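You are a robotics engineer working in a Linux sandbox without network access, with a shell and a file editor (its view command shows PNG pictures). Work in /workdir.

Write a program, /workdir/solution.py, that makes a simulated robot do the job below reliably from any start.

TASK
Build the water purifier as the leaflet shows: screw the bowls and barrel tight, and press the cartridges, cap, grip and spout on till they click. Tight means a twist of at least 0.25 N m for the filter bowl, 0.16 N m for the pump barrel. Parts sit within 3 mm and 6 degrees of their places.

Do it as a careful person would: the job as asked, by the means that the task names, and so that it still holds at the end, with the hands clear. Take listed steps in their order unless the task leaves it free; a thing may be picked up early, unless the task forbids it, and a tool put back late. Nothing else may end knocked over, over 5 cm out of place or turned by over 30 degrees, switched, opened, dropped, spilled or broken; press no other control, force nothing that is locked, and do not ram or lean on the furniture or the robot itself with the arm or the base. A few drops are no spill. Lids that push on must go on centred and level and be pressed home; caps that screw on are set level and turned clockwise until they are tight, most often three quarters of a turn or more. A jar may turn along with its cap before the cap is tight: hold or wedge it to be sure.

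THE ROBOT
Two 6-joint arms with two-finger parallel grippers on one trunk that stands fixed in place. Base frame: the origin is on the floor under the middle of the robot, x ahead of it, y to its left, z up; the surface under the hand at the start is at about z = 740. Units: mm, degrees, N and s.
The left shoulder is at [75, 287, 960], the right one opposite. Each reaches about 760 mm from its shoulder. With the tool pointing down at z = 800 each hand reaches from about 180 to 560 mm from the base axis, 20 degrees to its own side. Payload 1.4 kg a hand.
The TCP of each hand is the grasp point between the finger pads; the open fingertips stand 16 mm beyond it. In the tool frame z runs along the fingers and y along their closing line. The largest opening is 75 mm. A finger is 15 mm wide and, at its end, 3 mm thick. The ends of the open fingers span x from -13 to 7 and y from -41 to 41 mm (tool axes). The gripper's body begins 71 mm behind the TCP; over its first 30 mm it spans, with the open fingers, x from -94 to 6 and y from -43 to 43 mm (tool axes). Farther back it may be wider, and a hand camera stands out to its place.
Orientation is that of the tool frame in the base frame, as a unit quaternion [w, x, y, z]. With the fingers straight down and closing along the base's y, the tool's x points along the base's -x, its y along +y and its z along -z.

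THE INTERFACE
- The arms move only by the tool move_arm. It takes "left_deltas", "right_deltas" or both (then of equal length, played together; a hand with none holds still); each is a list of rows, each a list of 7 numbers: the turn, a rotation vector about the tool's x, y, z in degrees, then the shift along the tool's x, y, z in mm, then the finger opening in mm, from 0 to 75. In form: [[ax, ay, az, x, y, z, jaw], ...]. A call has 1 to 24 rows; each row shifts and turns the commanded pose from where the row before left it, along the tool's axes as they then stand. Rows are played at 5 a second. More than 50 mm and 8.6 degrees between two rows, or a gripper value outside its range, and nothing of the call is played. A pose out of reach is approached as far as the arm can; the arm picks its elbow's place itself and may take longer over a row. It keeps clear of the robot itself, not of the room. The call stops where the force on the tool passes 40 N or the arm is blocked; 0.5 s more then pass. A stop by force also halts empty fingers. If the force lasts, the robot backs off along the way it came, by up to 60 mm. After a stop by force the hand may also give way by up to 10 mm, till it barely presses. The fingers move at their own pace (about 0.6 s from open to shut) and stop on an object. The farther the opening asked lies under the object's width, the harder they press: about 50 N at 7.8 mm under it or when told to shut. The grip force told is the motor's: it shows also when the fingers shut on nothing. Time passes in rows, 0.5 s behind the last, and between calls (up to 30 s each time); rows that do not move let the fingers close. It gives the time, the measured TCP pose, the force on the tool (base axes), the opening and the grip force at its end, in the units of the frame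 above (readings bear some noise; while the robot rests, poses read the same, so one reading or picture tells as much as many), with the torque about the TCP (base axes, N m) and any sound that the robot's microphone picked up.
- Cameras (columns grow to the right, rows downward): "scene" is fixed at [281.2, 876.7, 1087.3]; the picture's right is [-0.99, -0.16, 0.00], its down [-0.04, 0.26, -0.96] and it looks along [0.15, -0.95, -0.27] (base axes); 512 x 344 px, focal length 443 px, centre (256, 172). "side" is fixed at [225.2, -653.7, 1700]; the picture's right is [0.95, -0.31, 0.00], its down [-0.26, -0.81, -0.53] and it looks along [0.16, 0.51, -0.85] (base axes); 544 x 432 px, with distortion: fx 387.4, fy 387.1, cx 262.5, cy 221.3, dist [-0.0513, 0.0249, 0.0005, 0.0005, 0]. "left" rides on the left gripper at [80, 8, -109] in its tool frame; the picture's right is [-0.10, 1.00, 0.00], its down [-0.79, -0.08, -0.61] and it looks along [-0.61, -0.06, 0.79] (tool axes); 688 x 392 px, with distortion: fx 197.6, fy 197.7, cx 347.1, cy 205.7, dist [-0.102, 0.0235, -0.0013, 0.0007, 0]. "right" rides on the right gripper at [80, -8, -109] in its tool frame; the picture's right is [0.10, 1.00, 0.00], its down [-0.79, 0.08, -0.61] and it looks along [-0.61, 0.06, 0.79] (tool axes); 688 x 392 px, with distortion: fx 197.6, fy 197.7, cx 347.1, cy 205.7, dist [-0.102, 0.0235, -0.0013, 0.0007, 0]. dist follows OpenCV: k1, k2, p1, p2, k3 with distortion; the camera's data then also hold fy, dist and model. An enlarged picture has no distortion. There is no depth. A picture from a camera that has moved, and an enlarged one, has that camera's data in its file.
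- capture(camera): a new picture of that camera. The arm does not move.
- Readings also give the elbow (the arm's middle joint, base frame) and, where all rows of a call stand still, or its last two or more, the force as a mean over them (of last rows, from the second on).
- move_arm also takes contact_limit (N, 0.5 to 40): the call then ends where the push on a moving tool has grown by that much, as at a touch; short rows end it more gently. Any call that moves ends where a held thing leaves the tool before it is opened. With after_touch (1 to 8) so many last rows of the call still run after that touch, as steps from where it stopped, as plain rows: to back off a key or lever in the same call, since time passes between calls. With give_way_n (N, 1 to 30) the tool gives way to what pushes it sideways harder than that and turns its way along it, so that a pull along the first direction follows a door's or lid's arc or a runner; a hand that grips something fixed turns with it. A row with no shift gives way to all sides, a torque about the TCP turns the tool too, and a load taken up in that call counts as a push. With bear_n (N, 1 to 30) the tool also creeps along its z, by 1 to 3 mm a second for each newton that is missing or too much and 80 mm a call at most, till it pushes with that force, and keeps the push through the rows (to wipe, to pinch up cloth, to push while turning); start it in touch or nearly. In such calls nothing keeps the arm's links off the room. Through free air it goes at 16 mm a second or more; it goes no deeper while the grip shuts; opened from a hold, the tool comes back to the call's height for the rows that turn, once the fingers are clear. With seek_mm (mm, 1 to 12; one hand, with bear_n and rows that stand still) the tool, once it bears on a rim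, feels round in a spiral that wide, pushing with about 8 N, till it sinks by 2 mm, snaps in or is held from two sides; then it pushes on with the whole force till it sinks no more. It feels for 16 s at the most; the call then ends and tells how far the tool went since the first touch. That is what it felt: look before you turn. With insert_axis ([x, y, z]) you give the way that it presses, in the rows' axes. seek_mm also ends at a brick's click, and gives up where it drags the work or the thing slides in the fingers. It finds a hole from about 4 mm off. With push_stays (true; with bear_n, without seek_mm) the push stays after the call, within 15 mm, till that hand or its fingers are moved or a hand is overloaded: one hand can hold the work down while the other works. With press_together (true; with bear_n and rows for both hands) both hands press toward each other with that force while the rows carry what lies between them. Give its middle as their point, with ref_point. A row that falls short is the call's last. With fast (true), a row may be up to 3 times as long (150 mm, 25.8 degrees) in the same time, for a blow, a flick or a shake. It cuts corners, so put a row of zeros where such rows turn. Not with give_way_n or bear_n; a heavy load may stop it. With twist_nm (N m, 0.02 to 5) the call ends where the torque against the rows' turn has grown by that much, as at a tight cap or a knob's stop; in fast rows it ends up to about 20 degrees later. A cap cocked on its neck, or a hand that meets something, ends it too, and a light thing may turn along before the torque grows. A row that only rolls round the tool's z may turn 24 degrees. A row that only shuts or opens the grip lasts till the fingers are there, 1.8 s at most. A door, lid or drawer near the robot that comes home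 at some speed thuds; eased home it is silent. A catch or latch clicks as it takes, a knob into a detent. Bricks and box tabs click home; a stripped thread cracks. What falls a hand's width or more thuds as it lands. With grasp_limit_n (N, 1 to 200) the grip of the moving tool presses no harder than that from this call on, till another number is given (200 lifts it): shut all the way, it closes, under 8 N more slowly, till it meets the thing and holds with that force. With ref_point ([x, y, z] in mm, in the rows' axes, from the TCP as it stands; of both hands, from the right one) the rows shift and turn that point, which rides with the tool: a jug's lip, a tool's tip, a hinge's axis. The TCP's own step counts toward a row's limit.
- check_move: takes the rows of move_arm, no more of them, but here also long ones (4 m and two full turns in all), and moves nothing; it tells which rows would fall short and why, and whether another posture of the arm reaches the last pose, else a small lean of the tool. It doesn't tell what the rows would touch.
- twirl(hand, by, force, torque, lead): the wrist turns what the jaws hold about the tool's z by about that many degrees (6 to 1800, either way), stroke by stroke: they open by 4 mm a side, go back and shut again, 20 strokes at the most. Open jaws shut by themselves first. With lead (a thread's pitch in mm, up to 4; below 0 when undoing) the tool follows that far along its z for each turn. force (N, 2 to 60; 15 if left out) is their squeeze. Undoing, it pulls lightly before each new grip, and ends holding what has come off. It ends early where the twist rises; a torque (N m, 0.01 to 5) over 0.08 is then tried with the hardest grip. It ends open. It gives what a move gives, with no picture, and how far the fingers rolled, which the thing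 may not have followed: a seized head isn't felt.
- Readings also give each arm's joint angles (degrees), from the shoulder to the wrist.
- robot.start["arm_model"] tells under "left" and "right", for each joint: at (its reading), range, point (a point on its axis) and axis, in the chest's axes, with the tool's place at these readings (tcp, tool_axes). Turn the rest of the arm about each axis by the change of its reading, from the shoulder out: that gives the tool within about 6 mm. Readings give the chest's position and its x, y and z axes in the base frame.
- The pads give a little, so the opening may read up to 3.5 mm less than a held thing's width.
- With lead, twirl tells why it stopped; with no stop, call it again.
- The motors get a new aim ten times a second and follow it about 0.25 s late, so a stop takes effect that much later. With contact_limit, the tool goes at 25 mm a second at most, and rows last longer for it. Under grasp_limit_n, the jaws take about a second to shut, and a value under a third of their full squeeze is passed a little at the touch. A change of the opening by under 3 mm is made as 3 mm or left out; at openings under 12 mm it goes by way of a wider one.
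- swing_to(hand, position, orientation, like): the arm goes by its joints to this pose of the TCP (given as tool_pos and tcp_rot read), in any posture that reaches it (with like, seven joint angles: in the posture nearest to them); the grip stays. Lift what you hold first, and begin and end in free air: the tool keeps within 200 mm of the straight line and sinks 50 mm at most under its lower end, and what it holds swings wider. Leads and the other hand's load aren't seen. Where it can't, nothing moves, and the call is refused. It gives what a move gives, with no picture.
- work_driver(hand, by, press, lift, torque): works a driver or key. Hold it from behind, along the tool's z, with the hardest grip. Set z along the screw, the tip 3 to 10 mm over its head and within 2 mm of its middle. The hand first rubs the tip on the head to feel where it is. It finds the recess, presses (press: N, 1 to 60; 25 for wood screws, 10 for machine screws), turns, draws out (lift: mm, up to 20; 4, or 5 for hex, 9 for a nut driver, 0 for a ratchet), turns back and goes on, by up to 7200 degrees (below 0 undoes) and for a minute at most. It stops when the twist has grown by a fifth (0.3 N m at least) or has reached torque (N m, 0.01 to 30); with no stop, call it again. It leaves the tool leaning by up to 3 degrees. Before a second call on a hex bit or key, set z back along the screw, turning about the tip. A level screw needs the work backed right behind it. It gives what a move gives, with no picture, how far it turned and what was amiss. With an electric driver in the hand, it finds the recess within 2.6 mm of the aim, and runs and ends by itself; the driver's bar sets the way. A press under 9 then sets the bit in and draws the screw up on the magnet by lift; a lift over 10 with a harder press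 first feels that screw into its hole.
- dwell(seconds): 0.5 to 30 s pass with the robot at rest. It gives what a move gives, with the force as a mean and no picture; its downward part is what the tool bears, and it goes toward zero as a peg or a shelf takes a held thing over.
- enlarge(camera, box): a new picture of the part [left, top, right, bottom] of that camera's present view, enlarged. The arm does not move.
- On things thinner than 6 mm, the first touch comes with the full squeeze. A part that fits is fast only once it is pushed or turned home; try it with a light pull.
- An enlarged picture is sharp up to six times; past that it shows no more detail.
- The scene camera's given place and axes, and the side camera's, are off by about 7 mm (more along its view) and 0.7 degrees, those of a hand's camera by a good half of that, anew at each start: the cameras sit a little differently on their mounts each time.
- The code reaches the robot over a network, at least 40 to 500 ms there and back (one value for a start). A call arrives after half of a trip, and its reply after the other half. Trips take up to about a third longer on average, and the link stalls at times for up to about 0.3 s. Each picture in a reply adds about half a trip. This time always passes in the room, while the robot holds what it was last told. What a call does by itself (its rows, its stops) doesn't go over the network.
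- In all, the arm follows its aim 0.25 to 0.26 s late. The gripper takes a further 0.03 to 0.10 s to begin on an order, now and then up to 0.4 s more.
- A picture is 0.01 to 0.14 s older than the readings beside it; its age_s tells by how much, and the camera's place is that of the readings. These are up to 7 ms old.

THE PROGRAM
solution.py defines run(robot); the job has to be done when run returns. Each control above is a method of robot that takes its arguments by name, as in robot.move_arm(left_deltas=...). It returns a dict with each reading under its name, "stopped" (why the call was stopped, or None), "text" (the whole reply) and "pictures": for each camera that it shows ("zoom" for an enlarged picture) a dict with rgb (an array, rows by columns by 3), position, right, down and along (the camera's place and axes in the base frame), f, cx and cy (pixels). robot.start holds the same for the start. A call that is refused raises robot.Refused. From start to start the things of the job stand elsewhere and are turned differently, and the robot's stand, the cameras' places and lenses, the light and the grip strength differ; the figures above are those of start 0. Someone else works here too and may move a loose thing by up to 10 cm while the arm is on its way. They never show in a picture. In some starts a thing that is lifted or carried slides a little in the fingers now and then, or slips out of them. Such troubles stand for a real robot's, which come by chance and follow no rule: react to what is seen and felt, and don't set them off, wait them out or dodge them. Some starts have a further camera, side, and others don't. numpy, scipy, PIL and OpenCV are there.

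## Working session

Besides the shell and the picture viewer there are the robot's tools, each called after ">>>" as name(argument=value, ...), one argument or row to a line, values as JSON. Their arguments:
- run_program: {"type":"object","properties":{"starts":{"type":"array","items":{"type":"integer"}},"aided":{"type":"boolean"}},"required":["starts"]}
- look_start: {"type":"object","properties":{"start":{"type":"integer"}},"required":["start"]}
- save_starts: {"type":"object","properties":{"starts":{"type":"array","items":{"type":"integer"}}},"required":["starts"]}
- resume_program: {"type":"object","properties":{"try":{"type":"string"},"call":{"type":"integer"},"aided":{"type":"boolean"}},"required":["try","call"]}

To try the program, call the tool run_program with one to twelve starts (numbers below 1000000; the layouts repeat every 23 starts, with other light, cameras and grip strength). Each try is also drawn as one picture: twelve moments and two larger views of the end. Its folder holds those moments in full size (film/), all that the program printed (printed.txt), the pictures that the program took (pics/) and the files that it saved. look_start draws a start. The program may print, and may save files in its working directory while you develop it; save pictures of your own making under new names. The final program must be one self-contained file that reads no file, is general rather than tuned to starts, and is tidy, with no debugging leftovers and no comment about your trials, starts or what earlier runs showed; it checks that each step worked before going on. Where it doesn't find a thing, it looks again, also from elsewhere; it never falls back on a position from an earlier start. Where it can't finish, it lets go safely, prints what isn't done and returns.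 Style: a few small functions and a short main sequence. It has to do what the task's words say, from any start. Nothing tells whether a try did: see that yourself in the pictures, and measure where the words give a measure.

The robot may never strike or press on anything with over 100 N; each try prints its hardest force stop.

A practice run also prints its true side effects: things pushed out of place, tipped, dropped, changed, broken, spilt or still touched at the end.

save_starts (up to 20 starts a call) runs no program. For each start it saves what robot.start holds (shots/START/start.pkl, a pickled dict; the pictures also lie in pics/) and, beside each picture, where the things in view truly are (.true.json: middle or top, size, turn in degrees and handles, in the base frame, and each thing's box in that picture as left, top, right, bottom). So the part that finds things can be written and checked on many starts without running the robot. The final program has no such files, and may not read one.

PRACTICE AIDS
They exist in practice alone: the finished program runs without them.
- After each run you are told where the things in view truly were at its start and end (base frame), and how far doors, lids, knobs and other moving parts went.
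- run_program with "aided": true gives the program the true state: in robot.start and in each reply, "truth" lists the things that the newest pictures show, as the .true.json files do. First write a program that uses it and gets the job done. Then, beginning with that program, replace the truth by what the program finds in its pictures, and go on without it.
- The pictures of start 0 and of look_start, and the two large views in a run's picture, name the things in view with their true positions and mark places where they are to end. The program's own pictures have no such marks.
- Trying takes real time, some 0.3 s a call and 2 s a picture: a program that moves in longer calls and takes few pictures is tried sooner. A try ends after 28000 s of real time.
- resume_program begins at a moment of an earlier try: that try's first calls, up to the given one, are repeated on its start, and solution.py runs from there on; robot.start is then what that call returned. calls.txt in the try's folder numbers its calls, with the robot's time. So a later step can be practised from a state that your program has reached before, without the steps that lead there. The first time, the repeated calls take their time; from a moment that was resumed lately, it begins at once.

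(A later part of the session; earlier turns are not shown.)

```bash
cd /workdir; ls dev runs tmp | head -120; wc -l dev/*.py
```

```text
dev:
__pycache__
basefit.py
fit.py
geo.py
kin.py
kinfit.py
kinfit2.py
mont.py
util.py
vis.py

runs:
002_start0
004_start0
005_start0
006_start0
006_start1
006_start10
006_start5
007_start0
007_start6
007_start8
008_start5
009_start1

tmp:
dd.pkl
dd2.pkl
m1.png
m2.png
o.txt
res.pkl
res2.pkl
scene0.png
scene1.png
side0.png
side1.png
   68 dev/basefit.py
   67 dev/fit.py
   26 dev/geo.py
   43 dev/kin.py
   40 dev/kinfit.py
   46 dev/kinfit2.py
   12 dev/mont.py
   29 dev/util.py
  103 dev/vis.py
  434 total
```

```bash
cd /workdir; cat dev/kin.py dev/util.py dev/vis.py
```

```text
import numpy as np
from scipy.spatial.transform import Rotation as Rot
np.set_printoptions(precision=2,suppress=True,linewidth=170)
def rx(a): a=np.radians(a);c,s=np.cos(a),np.sin(a); return np.array([[1,0,0],[0,c,-s],[0,s,c]])
def ry(a): a=np.radians(a);c,s=np.cos(a),np.sin(a); return np.array([[c,0,s],[0,1,0],[-s,0,c]])
def rz(a): a=np.radians(a);c,s=np.cos(a),np.sin(a); return np.array([[c,-s,0],[s,c,0],[0,0,1]])
SIDE={'left':1,'right':-1}
LO=np.array([-148,-88,2,-88,2,-118.]);HI=np.array([173,118,175,88,178,118.])
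def pose(R,p):
    T=np.eye(4);T[:3,:3]=R;T[:3,3]=p;return T
def fk(h,q):
    s=-SIDE[h]
    R=rz(s*q[0]);p=np.array([60,-300*s,960.])+R@[20,0,0]
    R=R@ry(q[1]);p=p+R@[0,0,264]
    R=R@ry(q[2]);p=p+R@[-60,0,245]
    R=R@ry(q[3]);p=p+R@[0,0,74]
    R=R@rx(s*(q[4]-90))@rz(s*q[5])
    return pose(R,p+R@[44,0,166.3])
L2=np.hypot(60,245);OFF=np.degrees(np.arctan2(60,245))
def ik(h,T):
    s=-SIDE[h];R=T[:3,:3]
    W=T[:3,3]-R@[44,0,166.3]-[60,-300*s,960]
    a=np.degrees(np.arctan2(W[1],W[0]))
    M=rz(-a)@R
    t=np.degrees(np.arctan2(M[0,2],M[2,2]));b=np.degrees(np.arcsin(np.clip(-M[1,2],-1,1)));c=np.degrees(np.arctan2(M[1,0],M[1,1]))
    if t<-40:t+=360
    r=np.hypot(W[0],W[1])-20-74*np.sin(np.radians(t));z=W[2]-74*np.cos(np.radians(t))
    d=np.hypot(r,z);ce=(d*d-264**2-L2**2)/(2*264*L2)
    if ce>1 or ce<-1: return None
    e=np.degrees(np.arccos(ce))
    q2=np.degrees(np.arctan2(r,z)-np.arctan2(L2*np.sin(np.radians(e)),264+L2*ce))
    q3=e+OFF
    return np.array([s*a,q2,q3,t-q2-q3,90+s*b,s*c])
def margin(h,T):
    q=ik(h,T)
    if q is None: return -99
    return min(np.min(q-LO),np.min(HI-q),q[2]-OFF)
def quat(R):
    q=Rot.from_matrix(R).as_quat(); return [float(q[3]),float(q[0]),float(q[1]),float(q[2])]
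def read_pose(r,h):
    w,x,y,z=r[h+'_tcp_rot'];return pose(Rot.from_quat([x,y,z,w]).as_matrix(),r[h+'_tool_pos'])
def read_q(r,h): return np.array(r[h+'_joint angles'])[[0,1,3,4,5,6]]
DOWN=np.array([[-1,0,0],[0,1,0],[0,0,-1.]])
from kin import *
import cv2, pickle
def cam_R(p): return np.array([p['right'],p['down'],p['along']],float).T
def project(p,X):
    X=np.atleast_2d(np.asarray(X,float));C=(X-np.asarray(p['position']))@cam_R(p)
    x=C[:,0]/C[:,2];y=C[:,1]/C[:,2]
    if 'dist' in p:
        k1,k2,p1,p2,k3=p['dist'];r=x*x+y*y;g=1+k1*r+k2*r*r+k3*r**3
        x,y=x*g+2*p1*x*y+p2*(r+2*x*x),y*g+p1*(r+2*y*y)+2*p2*x*y
    return np.c_[p['cx']+p['f']*x,p['cy']+p.get('fy',p['f'])*y]
def zoom_at(robot,cam,pic,X,size):
    u=project(pic,X)[0];d=np.linalg.norm(np.asarray(X)-pic['position'])
    H,W=pic['rgb'].shape[:2];w=max(size/d*pic['f'],W/6)/2;h=w*H/W
    box=[max(0,u[0]-w),max(0,u[1]-h),min(W,u[0]+w),min(H,u[1]+h)]
    return robot.enlarge(camera=cam,box=[int(b) for b in box])['pictures']['zoom']
def swing(robot,h,T):
    q=ik(h,T)
    return robot.swing_to(hand=h,position=[float(v) for v in T[:3,3]],orientation=quat(T[:3,:3]))
def rectify(p,z,x0,x1,y0,y1,s):
    xs=np.arange(x1,x0,-1/s);ys=np.arange(y1,y0,-1/s)
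    X,Y=np.meshgrid(xs,ys,indexing='ij')
    u=project(p,np.c_[X.ravel(),Y.ravel(),np.full(X.size,z)]).astype(np.float32).reshape(*X.shape,2)
    return cv2.remap(p['rgb'],u[...,0],u[...,1],cv2.INTER_LINEAR)
def backproject(p,u,z):
    d=cam_R(p)@[(u[0]-p['cx'])/p['f'],(u[1]-p['cy'])/p['f'],1];o=np.asarray(p['position'])
    return o+d*(z-o[2])/d[2]
def loadpic(f):
    import json
    p=json.load(open(f[:-4]+'.json'));p['rgb']=cv2.imread(f)[...,::-1].copy();return p
from util import *
def inv(T): return np.linalg.inv(T)
def unit(v): return v/np.linalg.norm(v,axis=-1,keepdims=True)
def apply(T,X): return np.asarray(X,float)@T[:3,:3].T+T[:3,3]
def shift(x=0,y=0,z=0): return pose(np.eye(3),[x,y,z])
def twist(w,c=np.zeros(3)):
    R=Rot.from_rotvec(w[:3],degrees=True).as_matrix();return pose(R,c-R@c+w[3:])
def untwist(T,c=np.zeros(3)):
    return np.r_[Rot.from_matrix(T[:3,:3]).as_rotvec(degrees=True),apply(T,c)-c]
ANY,ONWOOD,BRIGHT,BRASS,BLUE,RED=(0,0,0),(1.5,0,-1.1),(-.33,-.33,-.33),(-.6,-.3,.8),(.8,0,-.8),(-.8,.8,0)
class View:
    def __init__(s,p,T=None):
        s.rgb=p['rgb'];s.f=p['f'];s.c=np.array([p['cx'],p['cy']])-0.5
        s.T=pose(Rot.from_matrix(cam_R(p)).as_matrix(),p['position']) if T is None else T
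        s.img=cv2.GaussianBlur(np.sqrt(s.rgb.astype(np.float32)+4),(0,0),0.7)
    def project(s,X):
        C=(X-s.T[:3,3])@s.T[:3,:3];return s.c+s.f*C[...,:2]/np.maximum(C[...,2:],1)
    def sample(s,U):
        U=U.astype(np.float32);return cv2.remap(s.img,U[...,0].reshape(len(U),-1),U[...,1].reshape(len(U),-1),cv2.INTER_LINEAR,borderMode=cv2.BORDER_REPLICATE).reshape(*U.shape[:-1],3)
    def inside(s,U,m=3):
        return (U>m).all(-1)&(U<np.array(s.rgb.shape[1::-1])-m-1).all(-1)
def boxp(lo,hi):
    return np.r_[np.c_[np.eye(3),-np.array(hi,float)],np.c_[-np.eye(3),lo]]
def cylp(y,r,z0,z1):
    a=np.arange(16)*np.pi/8;n=np.c_[np.cos(a),np.sin(a),0*a]
    return np.r_[np.c_[n,-n[:,1]*y-r*0.98],[[0,0,1,-z1],[0,0,-1,z0]]]
def hidden(X,eye,solids,eps=0.3):
    out=np.zeros(len(X),bool)
    for P in solids:
        a=X@P[:,:3].T+P[:,3]+eps;b=P[:,:3]@eye+P[:,3]+eps
        with np.errstate(all='ignore'): t=a/(a-b)
        lo=np.where(a>0,np.where(b<0,t,9),0).max(1);hi=np.where((a<=0)&(b>0),t,1).min(1)
        out|=lo<hi
    return out
# edge rows: point, tangent, outward, colour step
def rim(y,r,z,n,k=ANY,up=0):
    a=np.arange(n)*2*np.pi/n;c,s,o=np.cos(a),np.sin(a),0*a
    return np.c_[r*c,y+r*s,o+z,-s,c,o,c*(1-abs(up)),s*(1-abs(up)),o+up,np.tile(k,(n,1))]
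def line(a,b,n,out,k=ANY):
    a,b=np.array(a,float),np.array(b,float);t=(np.arange(n)+.5)[:,None]/n
    return np.c_[a+t*(b-a),np.tile(np.r_[unit(b-a),out,k],(n,1))]
def flanks(y,r,z0,z1,eye,n,k=ANY):
    a=np.arctan2(eye[1]-y,eye[0]);d=np.arccos(min(1,r/np.hypot(eye[0],eye[1]-y)))
    O=[np.array([np.cos(b),np.sin(b),0]) for b in(a-d,a+d)]
    return np.vstack([line(r*o+[0,y,z0],r*o+[0,y,z1],n,o,k) for o in O])
def normals(v,E):
    U=v.project(E[:,:3]);t=unit(v.project(E[:,:3]+0.1*E[:,3:6])-U+1e-9);n=np.c_[-t[:,1],t[:,0]]
    n*=np.where(((v.project(E[:,:3]+0.1*E[:,6:9])-U)*n).sum(1)<0,-1,1)[:,None]
    return U,t,n
def profiles(v,E,U,t,n,W):
    k=np.arange(-W-1,W+2)
    P=U[:,None,None]+k[None,:,None,None]*n[:,None,None]+np.array([-1.5,0,1.5])[None,None,:,None]*t[:,None,None]
    C=v.sample(P).mean(2);G=C[:,2:]-C[:,:-2]
    L=G.mean(2,keepdims=True)
    return np.where(E[:,9:12].any(1)[:,None],np.maximum((G*E[:,None,9:12]).sum(2),0),np.sqrt(L[...,0]**2+6*((G-L)**2).mean(2)))
def match(G,W,sig):
    k=np.arange(-W,W+1)
    peak=np.zeros_like(G,bool);peak[:,1:-1]=(G[:,1:-1]>=G[:,2:])&(G[:,1:-1]>G[:,:-2])
    S=np.where(peak,G/(G+0.6),0)*np.exp(-0.5*(k/sig)**2)
    i=np.clip(S.argmax(1),1,2*W-1);j=np.arange(len(G))
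    a,b,c=G[j,i-1],G[j,i],G[j,i+1]
    d=k[i]+np.clip(0.5*(a-c)/(a-2*b+c-1e-6),-.5,.5)
    return d,np.where(S.max(1)>0,b*b/(b*b+0.3**2),0)
def jac(v,X,n,c):
    C=(X-v.T[:3,3])@v.T[:3,:3]
    g=(v.f/C[:,2:])*np.c_[n,-(n*C[:,:2]).sum(1)/C[:,2]]@v.T[:3,:3].T
    return np.c_[np.cross(X-c,g)*np.pi/180,g]
def draw(v,E,col=(255,255,0),im=None):
    im=v.rgb.copy() if im is None else im
    for u in v.project(E[:,:3]): cv2.circle(im,(int(u[0]*16),int(u[1]*16)),12,col,-1,cv2.LINE_AA,4)
    return im
G0=dict(L=145,W=36,H=26,yp=105,ys=25,yc=-60,yo=-125,rp=9.5,hp=14,rb=19,hb=18,rs=5,hs=10.5,ro=12,ho=18,ri=6,rB=20.5,rP=10.9,rho=2.,tw=12,tl=167,th=3,bz=.5,bw=35.5)
def base_model(g,eye):
    L,W,H=g['L'],g['W'],g['H'];E=[];rho=g['rho']
    S=[boxp([-W+1.2,-L+1.2,0],[W-1.2,L-1.2,H-1.2])]
    def edge(c0,c1,n1,n2,n):
        n1,n2=np.array(n1,float),np.array(n2,float);c0=np.array(c0)-rho*(n1+n2);c1=np.array(c1)-rho*(n1+n2)
        a,b=(eye-c0)@n1,(eye-c0)@n2
        d=unit(-n1-n2 if a*b>0 else abs(b)*n1+abs(a)*n2)
        E.append(line(c0+rho*d,c1+rho*d,n,d,ONWOOD))
    for s in(-1,1):
        edge([s*W,-L+3,H],[s*W,L-3,H],[s,0,0],[0,0,1],40)
        edge([-W+3,s*L,H],[W-3,s*L,H],[0,s,0],[0,0,1],14)
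        E+=[line([s*g['bw'],-L+3,g['bz']],[s*g['bw'],L-3,g['bz']],30,[s*.1,0,-1],ONWOOD),line([-g['tw']+1,s*g['tl'],g['th']],[g['tw']-1,s*g['tl'],g['th']],6,[0,s,0],BLUE)]+[line([t*g['tw'],s*(L+2),g['th']],[t*g['tw'],s*(g['tl']-1),g['th']],5,[t,0,0],BLUE) for t in(-1,1)]
        for t in(-1,1): edge([s*W,t*L,5],[s*W,t*L,H-3],[s,0,0],[0,t,0],5)
    E+=[rim(g['yp'],g['rp'],H+g['hp'],24,BRASS),flanks(g['yp'],g['rP'],H+2,H+9,eye,3,BRASS),rim(g['yp'],g['rP'],H+.5,24,BRASS)];S+=[cylp(g['yp'],g['rp'],H,H+g['hp']),cylp(g['yp'],g['rP']-.3,H-2,H+10)]
    for y in(g['ys'],g['yc']):
        z=H+g['hb']
        E+=[rim(y,g['rb'],z,36,BRIGHT),rim(y,g['rs']-.7,z+g['hs'],12,BRIGHT),flanks(y,g['rs'],z+1,z+g['hs']-2,eye,3,BRIGHT),flanks(y,g['rB'],H+2,H+11,eye,3,BRIGHT)]
        S+=[cylp(y,g['rb'],H,z),cylp(y,g['rB'],H,H+12),cylp(y,g['rs']-.7,z,z+g['hs'])]
    y=g['yo'];E+=[rim(y,g['ro'],H+g['ho'],24,BRASS),rim(y,g['ri'],H+g['ho'],12,(.33,.33,.33)),rim(y,g['ro'],H,24,BRASS),flanks(y,g['ro'],H+2,H+g['ho']-2,eye,4,BRASS)];S.append(cylp(y,g['ro'],H-2,H+g['ho']))
    return np.vstack(E),S
def visible(v,g):
    eye=v.T[:3,3];E,S=base_model(g,eye)
    return E,~hidden(E[:,:3],eye,S)&v.inside(v.project(E[:,:3]))
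def refine(v,g,sigs=(6,6,4,4,3,2,2,1.5,1.5,1.2,1.2)):
    for sig in sigs:
        E,ok=visible(v,g);E=E[ok];U,t,n=normals(v,E);W=int(2*sig+1)
        d,w=match(profiles(v,E,U,t,n,W),W,sig);J=jac(v,E[:,:3],n,np.zeros(3));x=np.zeros(6)
        for _ in range(4):
            ww=w/(1+((d-J@x)/(sig/2))**2)**2;Hm=J.T@(J*ww[:,None])+np.eye(6)*.02;x=np.linalg.solve(Hm,J.T@(ww*d))
        v.T=inv(twist(x))@v.T
    return (w*(abs(d-J@x)<1)).mean(),Hm
```

View /workdir/start0/pics/000_side.png

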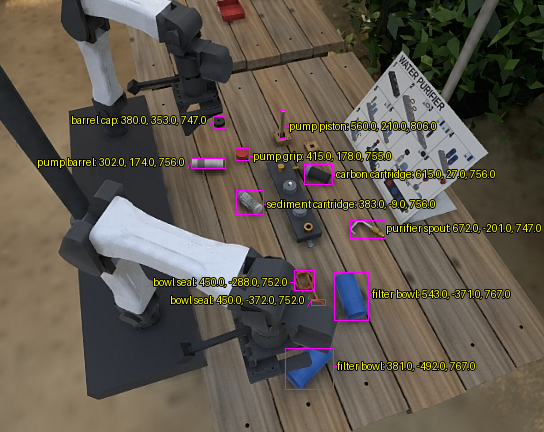

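```bash
cd /workdir; cat dev/kinfit.py dev/kinfit2.py dev/basefit.py dev/fit.py dev/mont.py; cat solution.py; ls runs/007_start0 runs/007_start0/pics | head -60
```

```text
from fit import *
from scipy.optimize import least_squares
def chain(h,q):
    s=-SIDE[h];P=[];A=[]
    p=np.array([60,-300*s,960.]);P.append(p);A.append([0,0,s])
    R=rz(s*q[0]);p=p+R@[20,0,0];P.append(p);A.append(R[:,1])
    R=R@ry(q[1]);p=p+R@[0,0,264];P.append(p);A.append(R[:,1])
    R=R@ry(q[2]);p=p+R@[-60,0,245];P.append(p);A.append(R[:,1])
    R=R@ry(q[3]);p=p+R@[0,0,74];P.append(p);A.append(s*R[:,0])
    R=R@rx(s*(q[4]-90));P.append(p);A.append(s*R[:,2]);R=R@rz(s*q[5])
    return np.array(P),np.array(A,float),pose(R,p+R@[44,0,166.3])
def torques(h,q):
    P,A,T=chain(h,q)
    M=[(1,1.4,(P[1]+P[2])/2),(2,1.0,(P[2]+P[3])/2),(3,.45,(P[3]+P[4])/2),(4,.4,apply(T,[-44,0,-140])),(5,.6,apply(T,[-44,0,-90])),(5,.1,apply(T,[60,0,-110]))]
    return np.array([sum(np.cross(c-P[j],[0,0,-9.81e-3*m])@A[j] for k,m,c in M if k>=j) for j in range(6)])
if __name__=='__main__':
  res,g=pickle.load(open('/workdir/tmp/res2.pkl','rb'))
  for s in(0,1,5,10):
    B,log=pickle.load(open(f'/workdir/runs/006_start{s}/log.pkl','rb'))
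    O=shift(B[0]+20,B[1]+20,740)
    for h in SIDE:
        D=[]
        for i,e in enumerate(log):
            if e['h']!=h or res[s,i][0]<0.65: continue
            Tr=read_pose(e['r'],h);q=ik(h,Tr);Tc=O@res[s,i][2];M=inv(Tr)@Tc
            D.append((q,M,res[s,i][1],np.linalg.cholesky(res[s,i][3]).T,torques(h,q),e))
        def f(x,mode,raw=False):
            out=[]
            for q,M,T,Lc,tau,e in D:
                dq=x[:6].copy()
                if mode>=1: dq+=x[12:18]*tau
                if mode>=2: dq+=x[18:24]*np.tanh(tau/0.05)
                Tp=inv(O)@fk(h,q+dq)@M@twist(x[6:12])
                out.append(untwist(Tp@inv(T)))
            out=np.array(out)
            if raw: return out
            return np.r_[(out/[.2,.15,.1,.4,.4,.4]).ravel(),x[:6]/3,x[6:9]/.4,x[9:12]/4,x[12:]/2]
        for mode in(0,1,2):
            x=least_squares(f,np.zeros(24),args=(mode,),loss='soft_l1').x
            print(s,h,mode,len(D),f(x,mode,True).std(0),'off',x[:6],'mnt',x[6:12],*(('c',x[13:18]) if mode else ()),*(('b',x[19:]) if mode>1 else ()))
from vis import *
from kinfit import torques
from scipy.optimize import least_squares
res,g=pickle.load(open('/workdir/tmp/res2.pkl','rb'));g=dict(G0);dd=pickle.load(open('/workdir/tmp/dd.pkl','rb'))
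DD={}
for s in (0,1,5,10):
    B,log=pickle.load(open(f'/workdir/runs/006_start{s}/log.pkl','rb'))
    O=shift(B[0]+10,B[1]+20,740);D=[]
    for i,e in enumerate(log):
        h=e['h'];v=View(e['zoom']);Tr=read_pose(e['r'],h);q=ik(h,Tr);M=inv(Tr)@v.T;v.T=dd[s][1][i]['v']
        D.append(dict(i=i,h=h,q=q,M=M,v=v,tau=torques(h,q),H=res[s,i][3] if len(res[s,i])>3 else np.eye(6)*1e-4))
    DD[s]=(O,D,np.zeros(33))
def pred(O,x,d):
    a=x[3+15*(d['h']=='right'):][:15];dq=a[:6].copy();dq[1:4]+=a[12:15]*(d['tau'][1:4]-[9,5.5,.7])
    return inv(O@shift(*x[:3]))@fk(d['h'],d['q']+dq)@d['M']@twist(a[6:12])
def calib(O,D,x):
    def f(x,raw=False):
        o=np.array([untwist(d['v'].T@inv(pred(O,x,d))) for d in D])
        if raw: return o
        return np.r_[(o/[.2,.25,.15,.5,.5,.5]).ravel(),x[:3]/[30,30,1],x[3:33]/np.tile([2]*6+[.4]*3+[4]*3+[.1,.1,.5],2)]
    x=least_squares(f,x,loss='soft_l1').x;return x,f(x,True)
for it in range(2):
    V=[]
    for s,(O,D,x) in DD.items():
        x,r=calib(O,D,x);DD[s]=(O,D,x)
        for d in D:
            d['v'].T=pred(O,x,d);d['sc'],d['H']=refine(d['v'],g,(4,3,2,2,1.5,1.2,1.2));V.append(d['v'])
    names=[k for k in g if k not in('ys','yp','yo','bz')]
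    for sig in(3,2,2,1.5,1.2,1.2):
        Hg=np.eye(len(names))*.5;bg=np.zeros(len(names));st=[];sc=[]
        for v in V:
            E,ok=visible(v,g);E=E[ok];U,t,n=normals(v,E);W=int(2*sig+1)
            d,w=match(profiles(v,E,U,t,n,W),W,sig);J=jac(v,E[:,:3],n,np.zeros(3));sc.append((w*(abs(d)<1)).mean())
            K=np.array([((v.project(base_model({**g,k:g[k]+.01},v.T[:3,3])[0][ok,:3])-U)*n).sum(1)/.01 for k in names]).T
            w=w/(1+(d/(sig/2))**2)**2
            A=np.linalg.inv(J.T@(J*w[:,None]));Bm=J.T@(K*w[:,None]);b=J.T@(w*d)
            Hg+=K.T@(K*w[:,None])-Bm.T@A@Bm;bg+=K.T@(w*d)-Bm.T@A@b;st.append((A,Bm,b))
        x=np.linalg.solve(Hg,bg)
        for k,dx in zip(names,x): g[k]+=dx
        for v,(A,Bm,b) in zip(V,st): v.T=inv(twist(A@(b-Bm@x)))@v.T
    print(np.mean(sc),{k:round(float(v),2) for k,v in g.items()})
for s,(O,D,x) in DD.items():
    x,r=calib(O,D,x);print(s,x[:3],r.std(0),'\n',x[3:].reshape(2,15))
    for d,e in zip(D,r):
        if abs(e[:3]).max()>.6 or abs(e[3:]).max()>2.8: print('   ',d['i'],d['h'],d['q'].round().astype(int),e,d['tau'][3:])
pickle.dump({s:(O,[{**d,'v':d['v'].T} for d in D],x) for s,(O,D,x) in DD.items()},open('/workdir/tmp/dd2.pkl','wb'))
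from fit import *
G0=dict(L=145,W=36,H=26,yp=105,ys=25,yc=-60,yo=-125,rp=9.5,hp=14,rb=19,hb=18,rs=5,hs=10.5,ro=12,ho=18,ri=6,rB=20.5,rP=10.9,rho=2.3,tw=12,tl=167,th=2,bz=.8,bw=35.5)
def base_model(g,eye):
    L,W,H=g['L'],g['W'],g['H'];E=[];rho=g['rho']
    S=[boxp([-W+.8,-L+.8,0],[W-.8,L-.8,H-.8])]
    def edge(c0,c1,n1,n2,n):
        n1,n2=np.array(n1,float),np.array(n2,float);c0=np.array(c0)-rho*(n1+n2);c1=np.array(c1)-rho*(n1+n2)
        a,b=(eye-c0)@n1,(eye-c0)@n2
        d=-n1-n2 if a*b>0 else abs(b)*n1+abs(a)*n2
        d=rho*d/np.linalg.norm(d);E.append(line(c0+d,c1+d,n))
    for s in(-1,1):
        edge([s*W,-L+3,H],[s*W,L-3,H],[s,0,0],[0,0,1],50)
        edge([-W+3,s*L,H],[W-3,s*L,H],[0,s,0],[0,0,1],16)
        E+=[line([s*g['bw'],-L+3,g['bz']],[s*g['bw'],L-3,g['bz']],30),line([-g['tw']+1,s*g['tl'],g['th']],[g['tw']-1,s*g['tl'],g['th']],6)]+[line([t*g['tw'],s*(L+2),g['th']],[t*g['tw'],s*(g['tl']-1),g['th']],5) for t in(-1,1)]
        for t in(-1,1): edge([s*W,t*L,5],[s*W,t*L,H-3],[s,0,0],[0,t,0],5)
    E+=[rim(0,g['yp'],g['rp'],H+g['hp'],24),flanks(0,g['yp'],g['rP'],H+2,H+11,eye,3)];S.append(cylp(0,g['yp'],g['rp'],H,H+g['hp']));S.append(cylp(0,g['yp'],g['rP'],H,H+12))
    for y in(g['ys'],g['yc']):
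        z=H+g['hb']
        E+=[rim(0,y,g['rb'],z),rim(0,y,g['rs']-.5,z+g['hs'],12),flanks(0,y,g['rs'],z+1,z+g['hs']-2,eye,3),flanks(0,y,g['rB'],H+2,H+11,eye,3)]
        S+=[cylp(0,y,g['rb'],H,z),cylp(0,y,g['rB'],H,H+12),cylp(0,y,g['rs']-.4,z,z+g['hs'])]
    y=g['yo'];E+=[rim(0,y,g['ro'],H+g['ho'],24),rim(0,y,g['ri'],H+g['ho'],12),rim(0,y,g['ro'],H,24),flanks(0,y,g['ro'],H+2,H+g['ho']-2,eye,4)];S.append(cylp(0,y,g['ro'],H-2,H+g['ho']))
    return np.vstack(E),S
def visible(v,g):
    eye=v.T[:3,3];E,S=base_model(g,eye)
    return E,~hidden(E[:,:3],eye,S)&v.inside(v.project(E[:,:3]))
def coarse(v,g,span=9):
    E,ok=visible(v,g);E=E[ok]
    im=cv2.GaussianBlur(v.img,(0,0),1.5);gx=cv2.Sobel(im,cv2.CV_32F,1,0)/8;gy=cv2.Sobel(im,cv2.CV_32F,0,1)/8
    maps=[]
    for a in np.arange(12)*np.pi/12:
        m=np.linalg.norm(gx*np.cos(a)+gy*np.sin(a),axis=2);o=np.linalg.norm(-gx*np.sin(a)+gy*np.cos(a),axis=2)
        m=np.maximum(m-1.5*o,0);m=m/(m+.15);m=cv2.dilate(m,np.ones((3,3)));maps.append(m-cv2.blur(m,(15,15)))
    maps=np.array(maps);T0=v.T.copy();c=E[:,:3].mean(0);ray=c-T0[:3,3];dist=np.linalg.norm(ray);ray/=dist
    e1=np.cross(ray,[0,1,0]);e1/=np.linalg.norm(e1);e2=np.cross(ray,e1)
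    best=[];A=np.radians(np.arange(-span,span+.1,.3));d1,d2=[x.ravel() for x in np.meshgrid(A,A)]
    Rs=Rot.from_rotvec(d1[:,None]*e1+d2[:,None]*e2).as_matrix();E=E[::2]
    for roll in np.arange(-6,6.1,1.5):
      for dd in(-20,0,20):
        v.T=twist(np.r_[ray*roll,ray*dd],T0[:3,3])@T0
        U,t,n=normals(v,E);k=np.round(np.arctan2(n[:,1],n[:,0])/np.pi*12).astype(int)%12
        C=(E[:,:3]-v.T[:3,3])@(Rs@v.T[:3,:3]);U=(v.c+v.f*C[...,:2]/C[...,2:]+.5).astype(int)
        ins=v.inside(U,0);sc=(maps[k,np.clip(U[...,1],0,maps.shape[1]-1),np.clip(U[...,0],0,maps.shape[2]-1)]*ins).sum(1)
        i=sc.argmax();best.append((sc[i],pose(Rs[i]@v.T[:3,:3],v.T[:3,3])))
    best.sort(key=lambda b:-b[0]);v.T=T0;return [b[1] for b in best[:4]]
def refine(v,g,sigs=(6,6,4,4,3,2,2,1.5,1.5,1.2,1.2)):
    for sig in sigs:
        E,ok=visible(v,g);E=E[ok];U,t,n=normals(v,E);W=int(2*sig+1)
        d,w=match(profiles(v,U,t,n,W),W,sig);J=jac(v,E[:,:3],n,np.zeros(3));x=np.zeros(6)
        for _ in range(4):
            ww=w/(1+((d-J@x)/(sig/2))**2)**2;Hm=J.T@(J*ww[:,None])+np.eye(6)*.02;x=np.linalg.solve(Hm,J.T@(ww*d))
        v.T=inv(twist(x))@v.T
    return (w*(abs(d-J@x)<1)).mean(),Hm
if __name__=='__main__':
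    from mont import mont
    import time
    res={};ims=[]
    for s in(0,1,5,10):
        B,log=pickle.load(open(f'/workdir/runs/006_start{s}/log.pkl','rb'))
        O=shift(B[0]+20,B[1]+20,740)
        for i,e in enumerate(log):
            v=View(e['zoom']);v.T=T0=inv(O)@v.T;out=[]
            for T in coarse(v,G0):
                v.T=T;q,_=refine(v,G0);out.append((q,v.T))
            q,v.T=max(out,key=lambda o:o[0]);res[s,i]=(q,v.T,T0)
            print(s,i,e['h'],round(q,2),untwist(v.T@inv(T0),T0[:3,3]))
            if i%16==0:
                E,ok=visible(v,G0);ims.append(draw(v,E[ok])[...,::-1])
    pickle.dump(res,open('/workdir/tmp/res.pkl','wb'));mont(ims,'/workdir/tmp/m1.png',2)
from util import *
from scipy.ndimage import map_coordinates
def inv(T): return np.linalg.inv(T)
def apply(T,X): return np.asarray(X,float)@T[:3,:3].T+T[:3,3]
def shift(x=0,y=0,z=0): return pose(np.eye(3),[x,y,z])
def twist(w,c=np.zeros(3)):
    R=Rot.from_rotvec(w[:3],degrees=True).as_matrix();return pose(R,c-R@c+w[3:])
def untwist(T,c=np.zeros(3)):
    return np.r_[Rot.from_matrix(T[:3,:3]).as_rotvec(degrees=True),apply(T,c)-c]
class View:
    def __init__(s,p,T=None):
        s.rgb=p['rgb'];s.f=p['f'];s.c=np.array([p['cx'],p['cy']])-0.5
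        s.T=pose(Rot.from_matrix(cam_R(p)).as_matrix(),p['position']) if T is None else T
        s.img=cv2.GaussianBlur(np.sqrt(s.rgb.astype(np.float32)+4),(0,0),0.7)
    def project(s,X):
        C=(X-s.T[:3,3])@s.T[:3,:3];return s.c+s.f*C[...,:2]/np.maximum(C[...,2:],1)
    def sample(s,U):
        U=U.astype(np.float32);return cv2.remap(s.img,U[...,0].reshape(len(U),-1),U[...,1].reshape(len(U),-1),cv2.INTER_LINEAR,borderMode=cv2.BORDER_REPLICATE).reshape(*U.shape[:-1],3)
    def inside(s,U,m=3):
        return (U>m).all(-1)&(U<np.array(s.rgb.shape[1::-1])-m-1).all(-1)
def boxp(lo,hi):
    return np.r_[np.c_[np.eye(3),-np.array(hi,float)],np.c_[-np.eye(3),lo]]
def cylp(x,y,r,z0,z1):
    a=np.arange(16)*np.pi/8;n=np.c_[np.cos(a),np.sin(a),0*a]
    return np.r_[np.c_[n,-(n@[x,y,0])-r*0.97],[[0,0,1,-z1],[0,0,-1,z0]]]
def hidden(X,eye,solids,eps=0.4):
    out=np.zeros(len(X),bool)
    for P in solids:
        a=X@P[:,:3].T+P[:,3]+eps;b=P[:,:3]@eye+P[:,3]+eps
        with np.errstate(all='ignore'): t=a/(a-b)
        lo=np.where(a>0,np.where(b<0,t,9),0).max(1);hi=np.where((a<=0)&(b>0),t,1).min(1)
        out|=lo<hi
    return out
def rim(x,y,r,z,n=36):
    a=np.arange(n)*2*np.pi/n
    return np.c_[x+r*np.cos(a),y+r*np.sin(a),0*a+z,-np.sin(a),np.cos(a),0*a]
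def line(a,b,n):
    a,b=np.array(a,float),np.array(b,float);t=(np.arange(n)+.5)[:,None]/n
    return np.c_[a+t*(b-a),np.tile((b-a)/np.linalg.norm(b-a),(n,1))]
def flanks(x,y,r,z0,z1,eye,n):
    a=np.arctan2(eye[1]-y,eye[0]-x);d=np.arccos(min(1,r/np.hypot(eye[0]-x,eye[1]-y)))
    return np.vstack([line([x+r*np.cos(b),y+r*np.sin(b),z0],[x+r*np.cos(b),y+r*np.sin(b),z1],n) for b in(a-d,a+d)])
def normals(v,E):
    U=v.project(E[:,:3]);t=v.project(E[:,:3]+0.1*E[:,3:6])-U;t/=np.linalg.norm(t,axis=1)[:,None]+1e-9
    return U,t,np.c_[-t[:,1],t[:,0]]
def profiles(v,U,t,n,W):
    k=np.arange(-W-1,W+2)
    P=U[:,None,None]+k[None,:,None,None]*n[:,None,None]+np.array([-1.5,0,1.5])[None,None,:,None]*t[:,None,None]
    C=v.sample(P).mean(2);G=C[:,2:]-C[:,:-2]
    L=G.mean(2,keepdims=True)
    return np.sqrt(L[...,0]**2+6*((G-L)**2).mean(2))
def match(G,W,sig):
    k=np.arange(-W,W+1)
    peak=np.zeros_like(G,bool);peak[:,1:-1]=(G[:,1:-1]>=G[:,2:])&(G[:,1:-1]>G[:,:-2])
    S=np.where(peak,G/(G+0.6),0)*np.exp(-0.5*(k/sig)**2)
    i=np.clip(S.argmax(1),1,2*W-1);j=np.arange(len(G))
    a,b,c=G[j,i-1],G[j,i],G[j,i+1]
    d=k[i]+np.clip(0.5*(a-c)/(a-2*b+c-1e-6),-.5,.5)
    return d,np.where(S.max(1)>0,b*b/(b*b+0.3**2),0)
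def jac(v,X,n,c):
    C=(X-v.T[:3,3])@v.T[:3,:3]
    g=(v.f/C[:,2:])*np.c_[n,-(n*C[:,:2]).sum(1)/C[:,2]]@v.T[:3,:3].T
    return np.c_[np.cross(X-c,g)*np.pi/180,g]
def draw(v,E,col=(255,255,0),im=None):
    im=v.rgb.copy() if im is None else im
    for u in v.project(E[:,:3]): cv2.circle(im,(int(u[0]*16),int(u[1]*16)),12,col,-1,cv2.LINE_AA,4)
    return im
import sys,cv2,numpy as np
def mont(files,out,cols=2,scale=1.0):
    ims=[cv2.imread(f) if isinstance(f,str) else f for f in files]
    h=max(i.shape[0] for i in ims);w=max(i.shape[1] for i in ims)
    rows=(len(ims)+cols-1)//cols
    M=np.zeros((rows*h,cols*w,3),np.uint8)
    for k,i in enumerate(ims):
        M[k//cols*h:k//cols*h+i.shape[0],k%cols*w:k%cols*w+i.shape[1]]=i
    if scale!=1: M=cv2.resize(M,None,fx=scale,fy=scale,interpolation=cv2.INTER_AREA)
    cv2.imwrite(out,M)
if __name__=='__main__':
    mont(sys.argv[4:],sys.argv[1],int(sys.argv[2]),float(sys.argv[3]))
import sys,time; sys.path.insert(0,'/workdir/dev')
from vis import *
def rows(Ts,jaw=75): return [[float(v) for v in np.r_[untwist(inv(a)@b),jaw]] for a,b in zip(Ts,Ts[1:])]
def run(robot):
    h='right'
    T=pose(rz(25)@ry(-45)@DOWN,[500,-90,900]);qc=ik(h,T)
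    r=swing(robot,h,T);q0=qc.copy()
    def step(dq,n=1,hold=0,tag=''):
        nonlocal qc
        qs=[qc+dq*min(k,n)/n for k in range(n+1+hold)];qc=qs[-1]
        r=robot.move_arm(right_deltas=rows([fk(h,q) for q in qs]))
        q=ik(h,read_pose(r,h))
        print(tag,'cmd',(qc-q0)[1].round(2),'q',q-q0,'lag',qc-q,'F',r['right_contact_force'],r['right_ft_torque'])
    step(np.zeros(6))
    for k in range(8): step(np.ones(6)*.3)
    step(np.zeros(6),1,5,'hold')
    for k in range(12): step(-np.ones(6)*.3)
    for n in(1,2,4,8):
        step(np.ones(6)*4,n,0,f'n{n}');step(-np.ones(6)*4,n,0,f'n{n}')
    step(np.zeros(6),1,5,'hold')
runs/007_start0:
calls.txt
film
film.png
log.pkl
pics
printed.txt
solution.py

runs/007_start0/pics:
000_left.json
000_left.png
000_right.json
000_right.png
000_scene.json
000_scene.png
000_side.json
000_side.png
003_zoom.json
003_zoom.png
004_zoom.json
004_zoom.png
005_zoom.json
005_zoom.png
006_zoom.json
006_zoom.png
007_zoom.json
007_zoom.png
008_zoom.json
008_zoom.png
009_zoom.json
009_zoom.png
010_zoom.json
010_zoom.png
011_zoom.json
011_zoom.png
012_zoom.json
012_zoom.png
013_zoom.json
013_zoom.png
014_zoom.json
014_zoom.png
015_zoom.json
015_zoom.png
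016_zoom.json
016_zoom.png
017_zoom.json
017_zoom.png
018_zoom.json
018_zoom.png
020_zoom.json
020_zoom.png
021_zoom.json
021_zoom.png
022_zoom.json
022_zoom.png
023_zoom.json
023_zoom.png
024_zoom.json
024_zoom.png
```

```bash
cd /workdir; ls shots/0 shots/0/pics; cat shots/0/pics/*side.true.json | head -c 3500; python3 - <<'E'
import pickle,glob,os
for k in range(15):
    d=pickle.load(open(f'shots/{k}/start.pkl','rb'))
    print(k,list(d['pictures'].keys()),d['left_tool_pos'],d['right_tool_pos'],d['pictures']['scene']['position'], d['pictures'].get('side',{}).get('position'))
E
```

```text
shots/0:
pics
start.pkl

shots/0/pics:
000_left.json
000_left.png
000_left.true.json
000_right.json
000_right.png
000_right.true.json
000_scene.json
000_scene.png
000_scene.true.json
000_side.json
000_side.png
000_side.true.json
{"time_s": 0.0, "things": [{"name": "bowl seal", "centre": [450.0, -288.0, 752.0], "size": [53.0, 53.0, 4.0], "yaw": -90.0, "tilt": 0, "foot_top_z": [750.0, 754.0], "box": [294, 270, 314, 290]}, {"name": "bowl seal", "centre": [450.0, -372.0, 752.0], "size": [53.0, 53.0, 4.0], "yaw": -90.0, "tilt": 0, "foot_top_z": [750.0, 754.0], "box": [311, 299, 325, 305]}, {"name": "pump piston", "centre": [560.0, 210.0, 806.0], "size": [22.0, 22.0, 125.0], "yaw": -90.0, "tilt": 0, "foot_top_z": [744.0, 869.0], "box": [279, 110, 285, 138]}, {"name": "sediment cartridge", "centre": [383.0, -9.0, 756.0], "size": [33.0, 33.0, 80.0], "yaw": -63.0, "tilt": 90, "foot_top_z": [740.0, 773.0], "box": [236, 190, 263, 214]}, {"name": "carbon cartridge", "centre": [615.0, 27.0, 756.0], "size": [33.0, 33.0, 80.0], "yaw": -49.0, "tilt": 90, "foot_top_z": [740.0, 773.0], "box": [304, 164, 332, 184]}, {"name": "filter bowl", "centre": [381.0, -492.0, 767.0], "size": [54.0, 54.0, 108.0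], "yaw": 25.0, "tilt": 90, "foot_top_z": [740.0, 794.0], "box": [285, 348, 333, 389]}, {"name": "filter bowl", "centre": [543.0, -371.0, 767.0], "size": [54.0, 54.0, 108.0], "yaw": 85.0, "tilt": 90, "foot_top_z": [740.0, 794.0], "box": [334, 272, 368, 320]}, {"name": "pump barrel", "centre": [302.0, 174.0, 756.0], "size": [32.0, 32.0, 100.0], "yaw": -18.0, "tilt": 90, "foot_top_z": [740.0, 772.0], "box": [191, 158, 225, 168]}, {"name": "barrel cap", "centre": [380.0, 353.0, 747.0], "size": [42.0, 42.0, 15.0], "yaw": 163.0, "tilt": 0, "foot_top_z": [740.0, 755.0], "box": [213, 116, 225, 128]}, {"name": "pump grip", "centre": [415.0, 178.0, 755.0], "size": [42.0, 42.0, 31.0], "yaw": -10.0, "tilt": 0, "foot_top_z": [740.0, 771.0], "box": [235, 148, 249, 160]}, {"name": "purifier spout", "centre": [672.0, -201.0, 747.0], "size": [59.0, 20.0, 90.0], "yaw": -150.0, "tilt": 91, "foot_top_z": [733.0, 761.0], "box": [350, 220, 385, 238]}]}0 ['scene', 'right', 'left', 'side'] [252.1, 103.7, 1015.2] [248.6, -477.7, 1011.0] [ 281.2  876.7 1087.3] [ 225.2 -653.7 1700. ]
1 ['scene', 'right', 'left', 'side'] [344.1, 201.0, 977.9] [278.5, -440.4, 975.1] [ -15.1  775.9 1132. ] [ 167.1 -477.4 1685.4]
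2 ['scene', 'right', 'left', 'side'] [280.1, 442.5, 1019.8] [245.5, -483.5, 1021.1] [ 162.8  875.9 1069.6] [ 234.2 -687.9 1625.6]
3 ['scene', 'right', 'left', 'side'] [226.4, 500.2, 1029.2] [288.3, -420.5, 973.9] [-370.5 1507.9 1222.5] [1039.7  627.3 1477.3]
4 ['scene', 'right', 'left', 'side'] [308.3, 127.1, 1004.9] [266.9, -461.9, 976.1] [ 309.7  803.6 1069.9] [ 817.  -671.7 1507.7]
5 ['scene', 'right', 'left', 'side'] [298.3, 402.7, 975.9] [211.6, -514.2, 1030.0] [ 307.9 -960.8 1227.7] [ 224.7  587.7 1619.7]
6 ['scene', 'right', 'left', 'side'] [317.1, 109.3, 977.9] [317.7, -99.2, 978.5] [ 170.9  783.  1202.2] [1006.1  -46.6 1610.1]
7 ['scene', 'right', 'left', 'side'] [266.1, 461.5, 998.5] [298.7, -148.7, 978.1] [ 306.3 -853.2 1110.4] [  19.9 -923.5 1642.4]
8 ['scene', 'right', 'left', 'side'] [284.0, 175.6, 1030.6] [276.9, -444.6, 1023.7] [ 286.2 -908.4 1097.3] [1155.  -232.7 1584. ]
9 ['scene', 'right', 'left', 'side'] [318.1, 102.1, 978.4] [325.6, -222.5, 977.1] [  179.5 -1015.4  1077.8] [ 989.3 -248.4 1714.8]
10 ['scene', 'right', 'left', 'side'] [296.1, 406.1, 974.3] [308.2, -245.2, 977.3] [  251.6 -1269.   1305.1] [ -10.6  320.4 1688.2]
11 ['scene', 'right', 'left', 'side'] [307.2, 381.1, 974.1] [341.8, -320.8, 977.9] [  331.9 -1000.2  1148.9] [ -47.8 -974.1 1741.3]
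12 ['scene', 'right', 'left', 'side'] [301.9, 392.6, 976.5] [292.9, -264.0, 1000.8] [ -63.4 -759.3 1179.5] [ -449.7 -1085.9  1867.2]
13 ['scene', 'right', 'left', 'side'] [270.7, -16.9, 980.5] [334.5, -361.3, 977.2] [ 186.3  913.9 1253. ] [ 263.6 -906.7 1458.9]
14 ['scene', 'right', 'left', 'side'] [286.9, 419.6, 976.3] [304.2, -251.5, 977.0] [ 281.  -911.5 1237. ] [ 847.8 -433.1 1669.6]
```

```bash
cd /workdir; python3 dev/mont.py tmp/m1.png 4 0.6 runs/007_start0/pics/0{03,04,05,06,07,08,09,10,11,12,13,14,15,16,17,18}_zoom.png; cat runs/007_start0/solution.py
```

```text
import sys,time; sys.path.insert(0,'/workdir/dev')
from util import *
def run(robot):
    for h in SIDE: swing(robot,h,pose(DOWN,[200,520*SIDE[h],1000]))
    P=robot.start['pictures']
    pis=[t for t in robot.start['truth'] if t['name']=='pump piston'][0]['centre']
    B=np.array([pis[0]-60,pis[1]-260,770.])
    out={}
    for cam in ('side','scene'):
        for k,dy in enumerate((120,0,-120)):
            out[cam,'base',k]=zoom_at(robot,cam,P[cam],B+[0,dy,0],100)
        out[cam,'all',0]=zoom_at(robot,cam,P[cam],B,450)
        for k,t in enumerate(robot.start['truth']):
            try: out[cam,t['name'],k]=zoom_at(robot,cam,P[cam],t['centre'],100)
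            except Exception as e: pass
    pickle.dump((out,robot.start['truth']),open('log.pkl','wb'))
```

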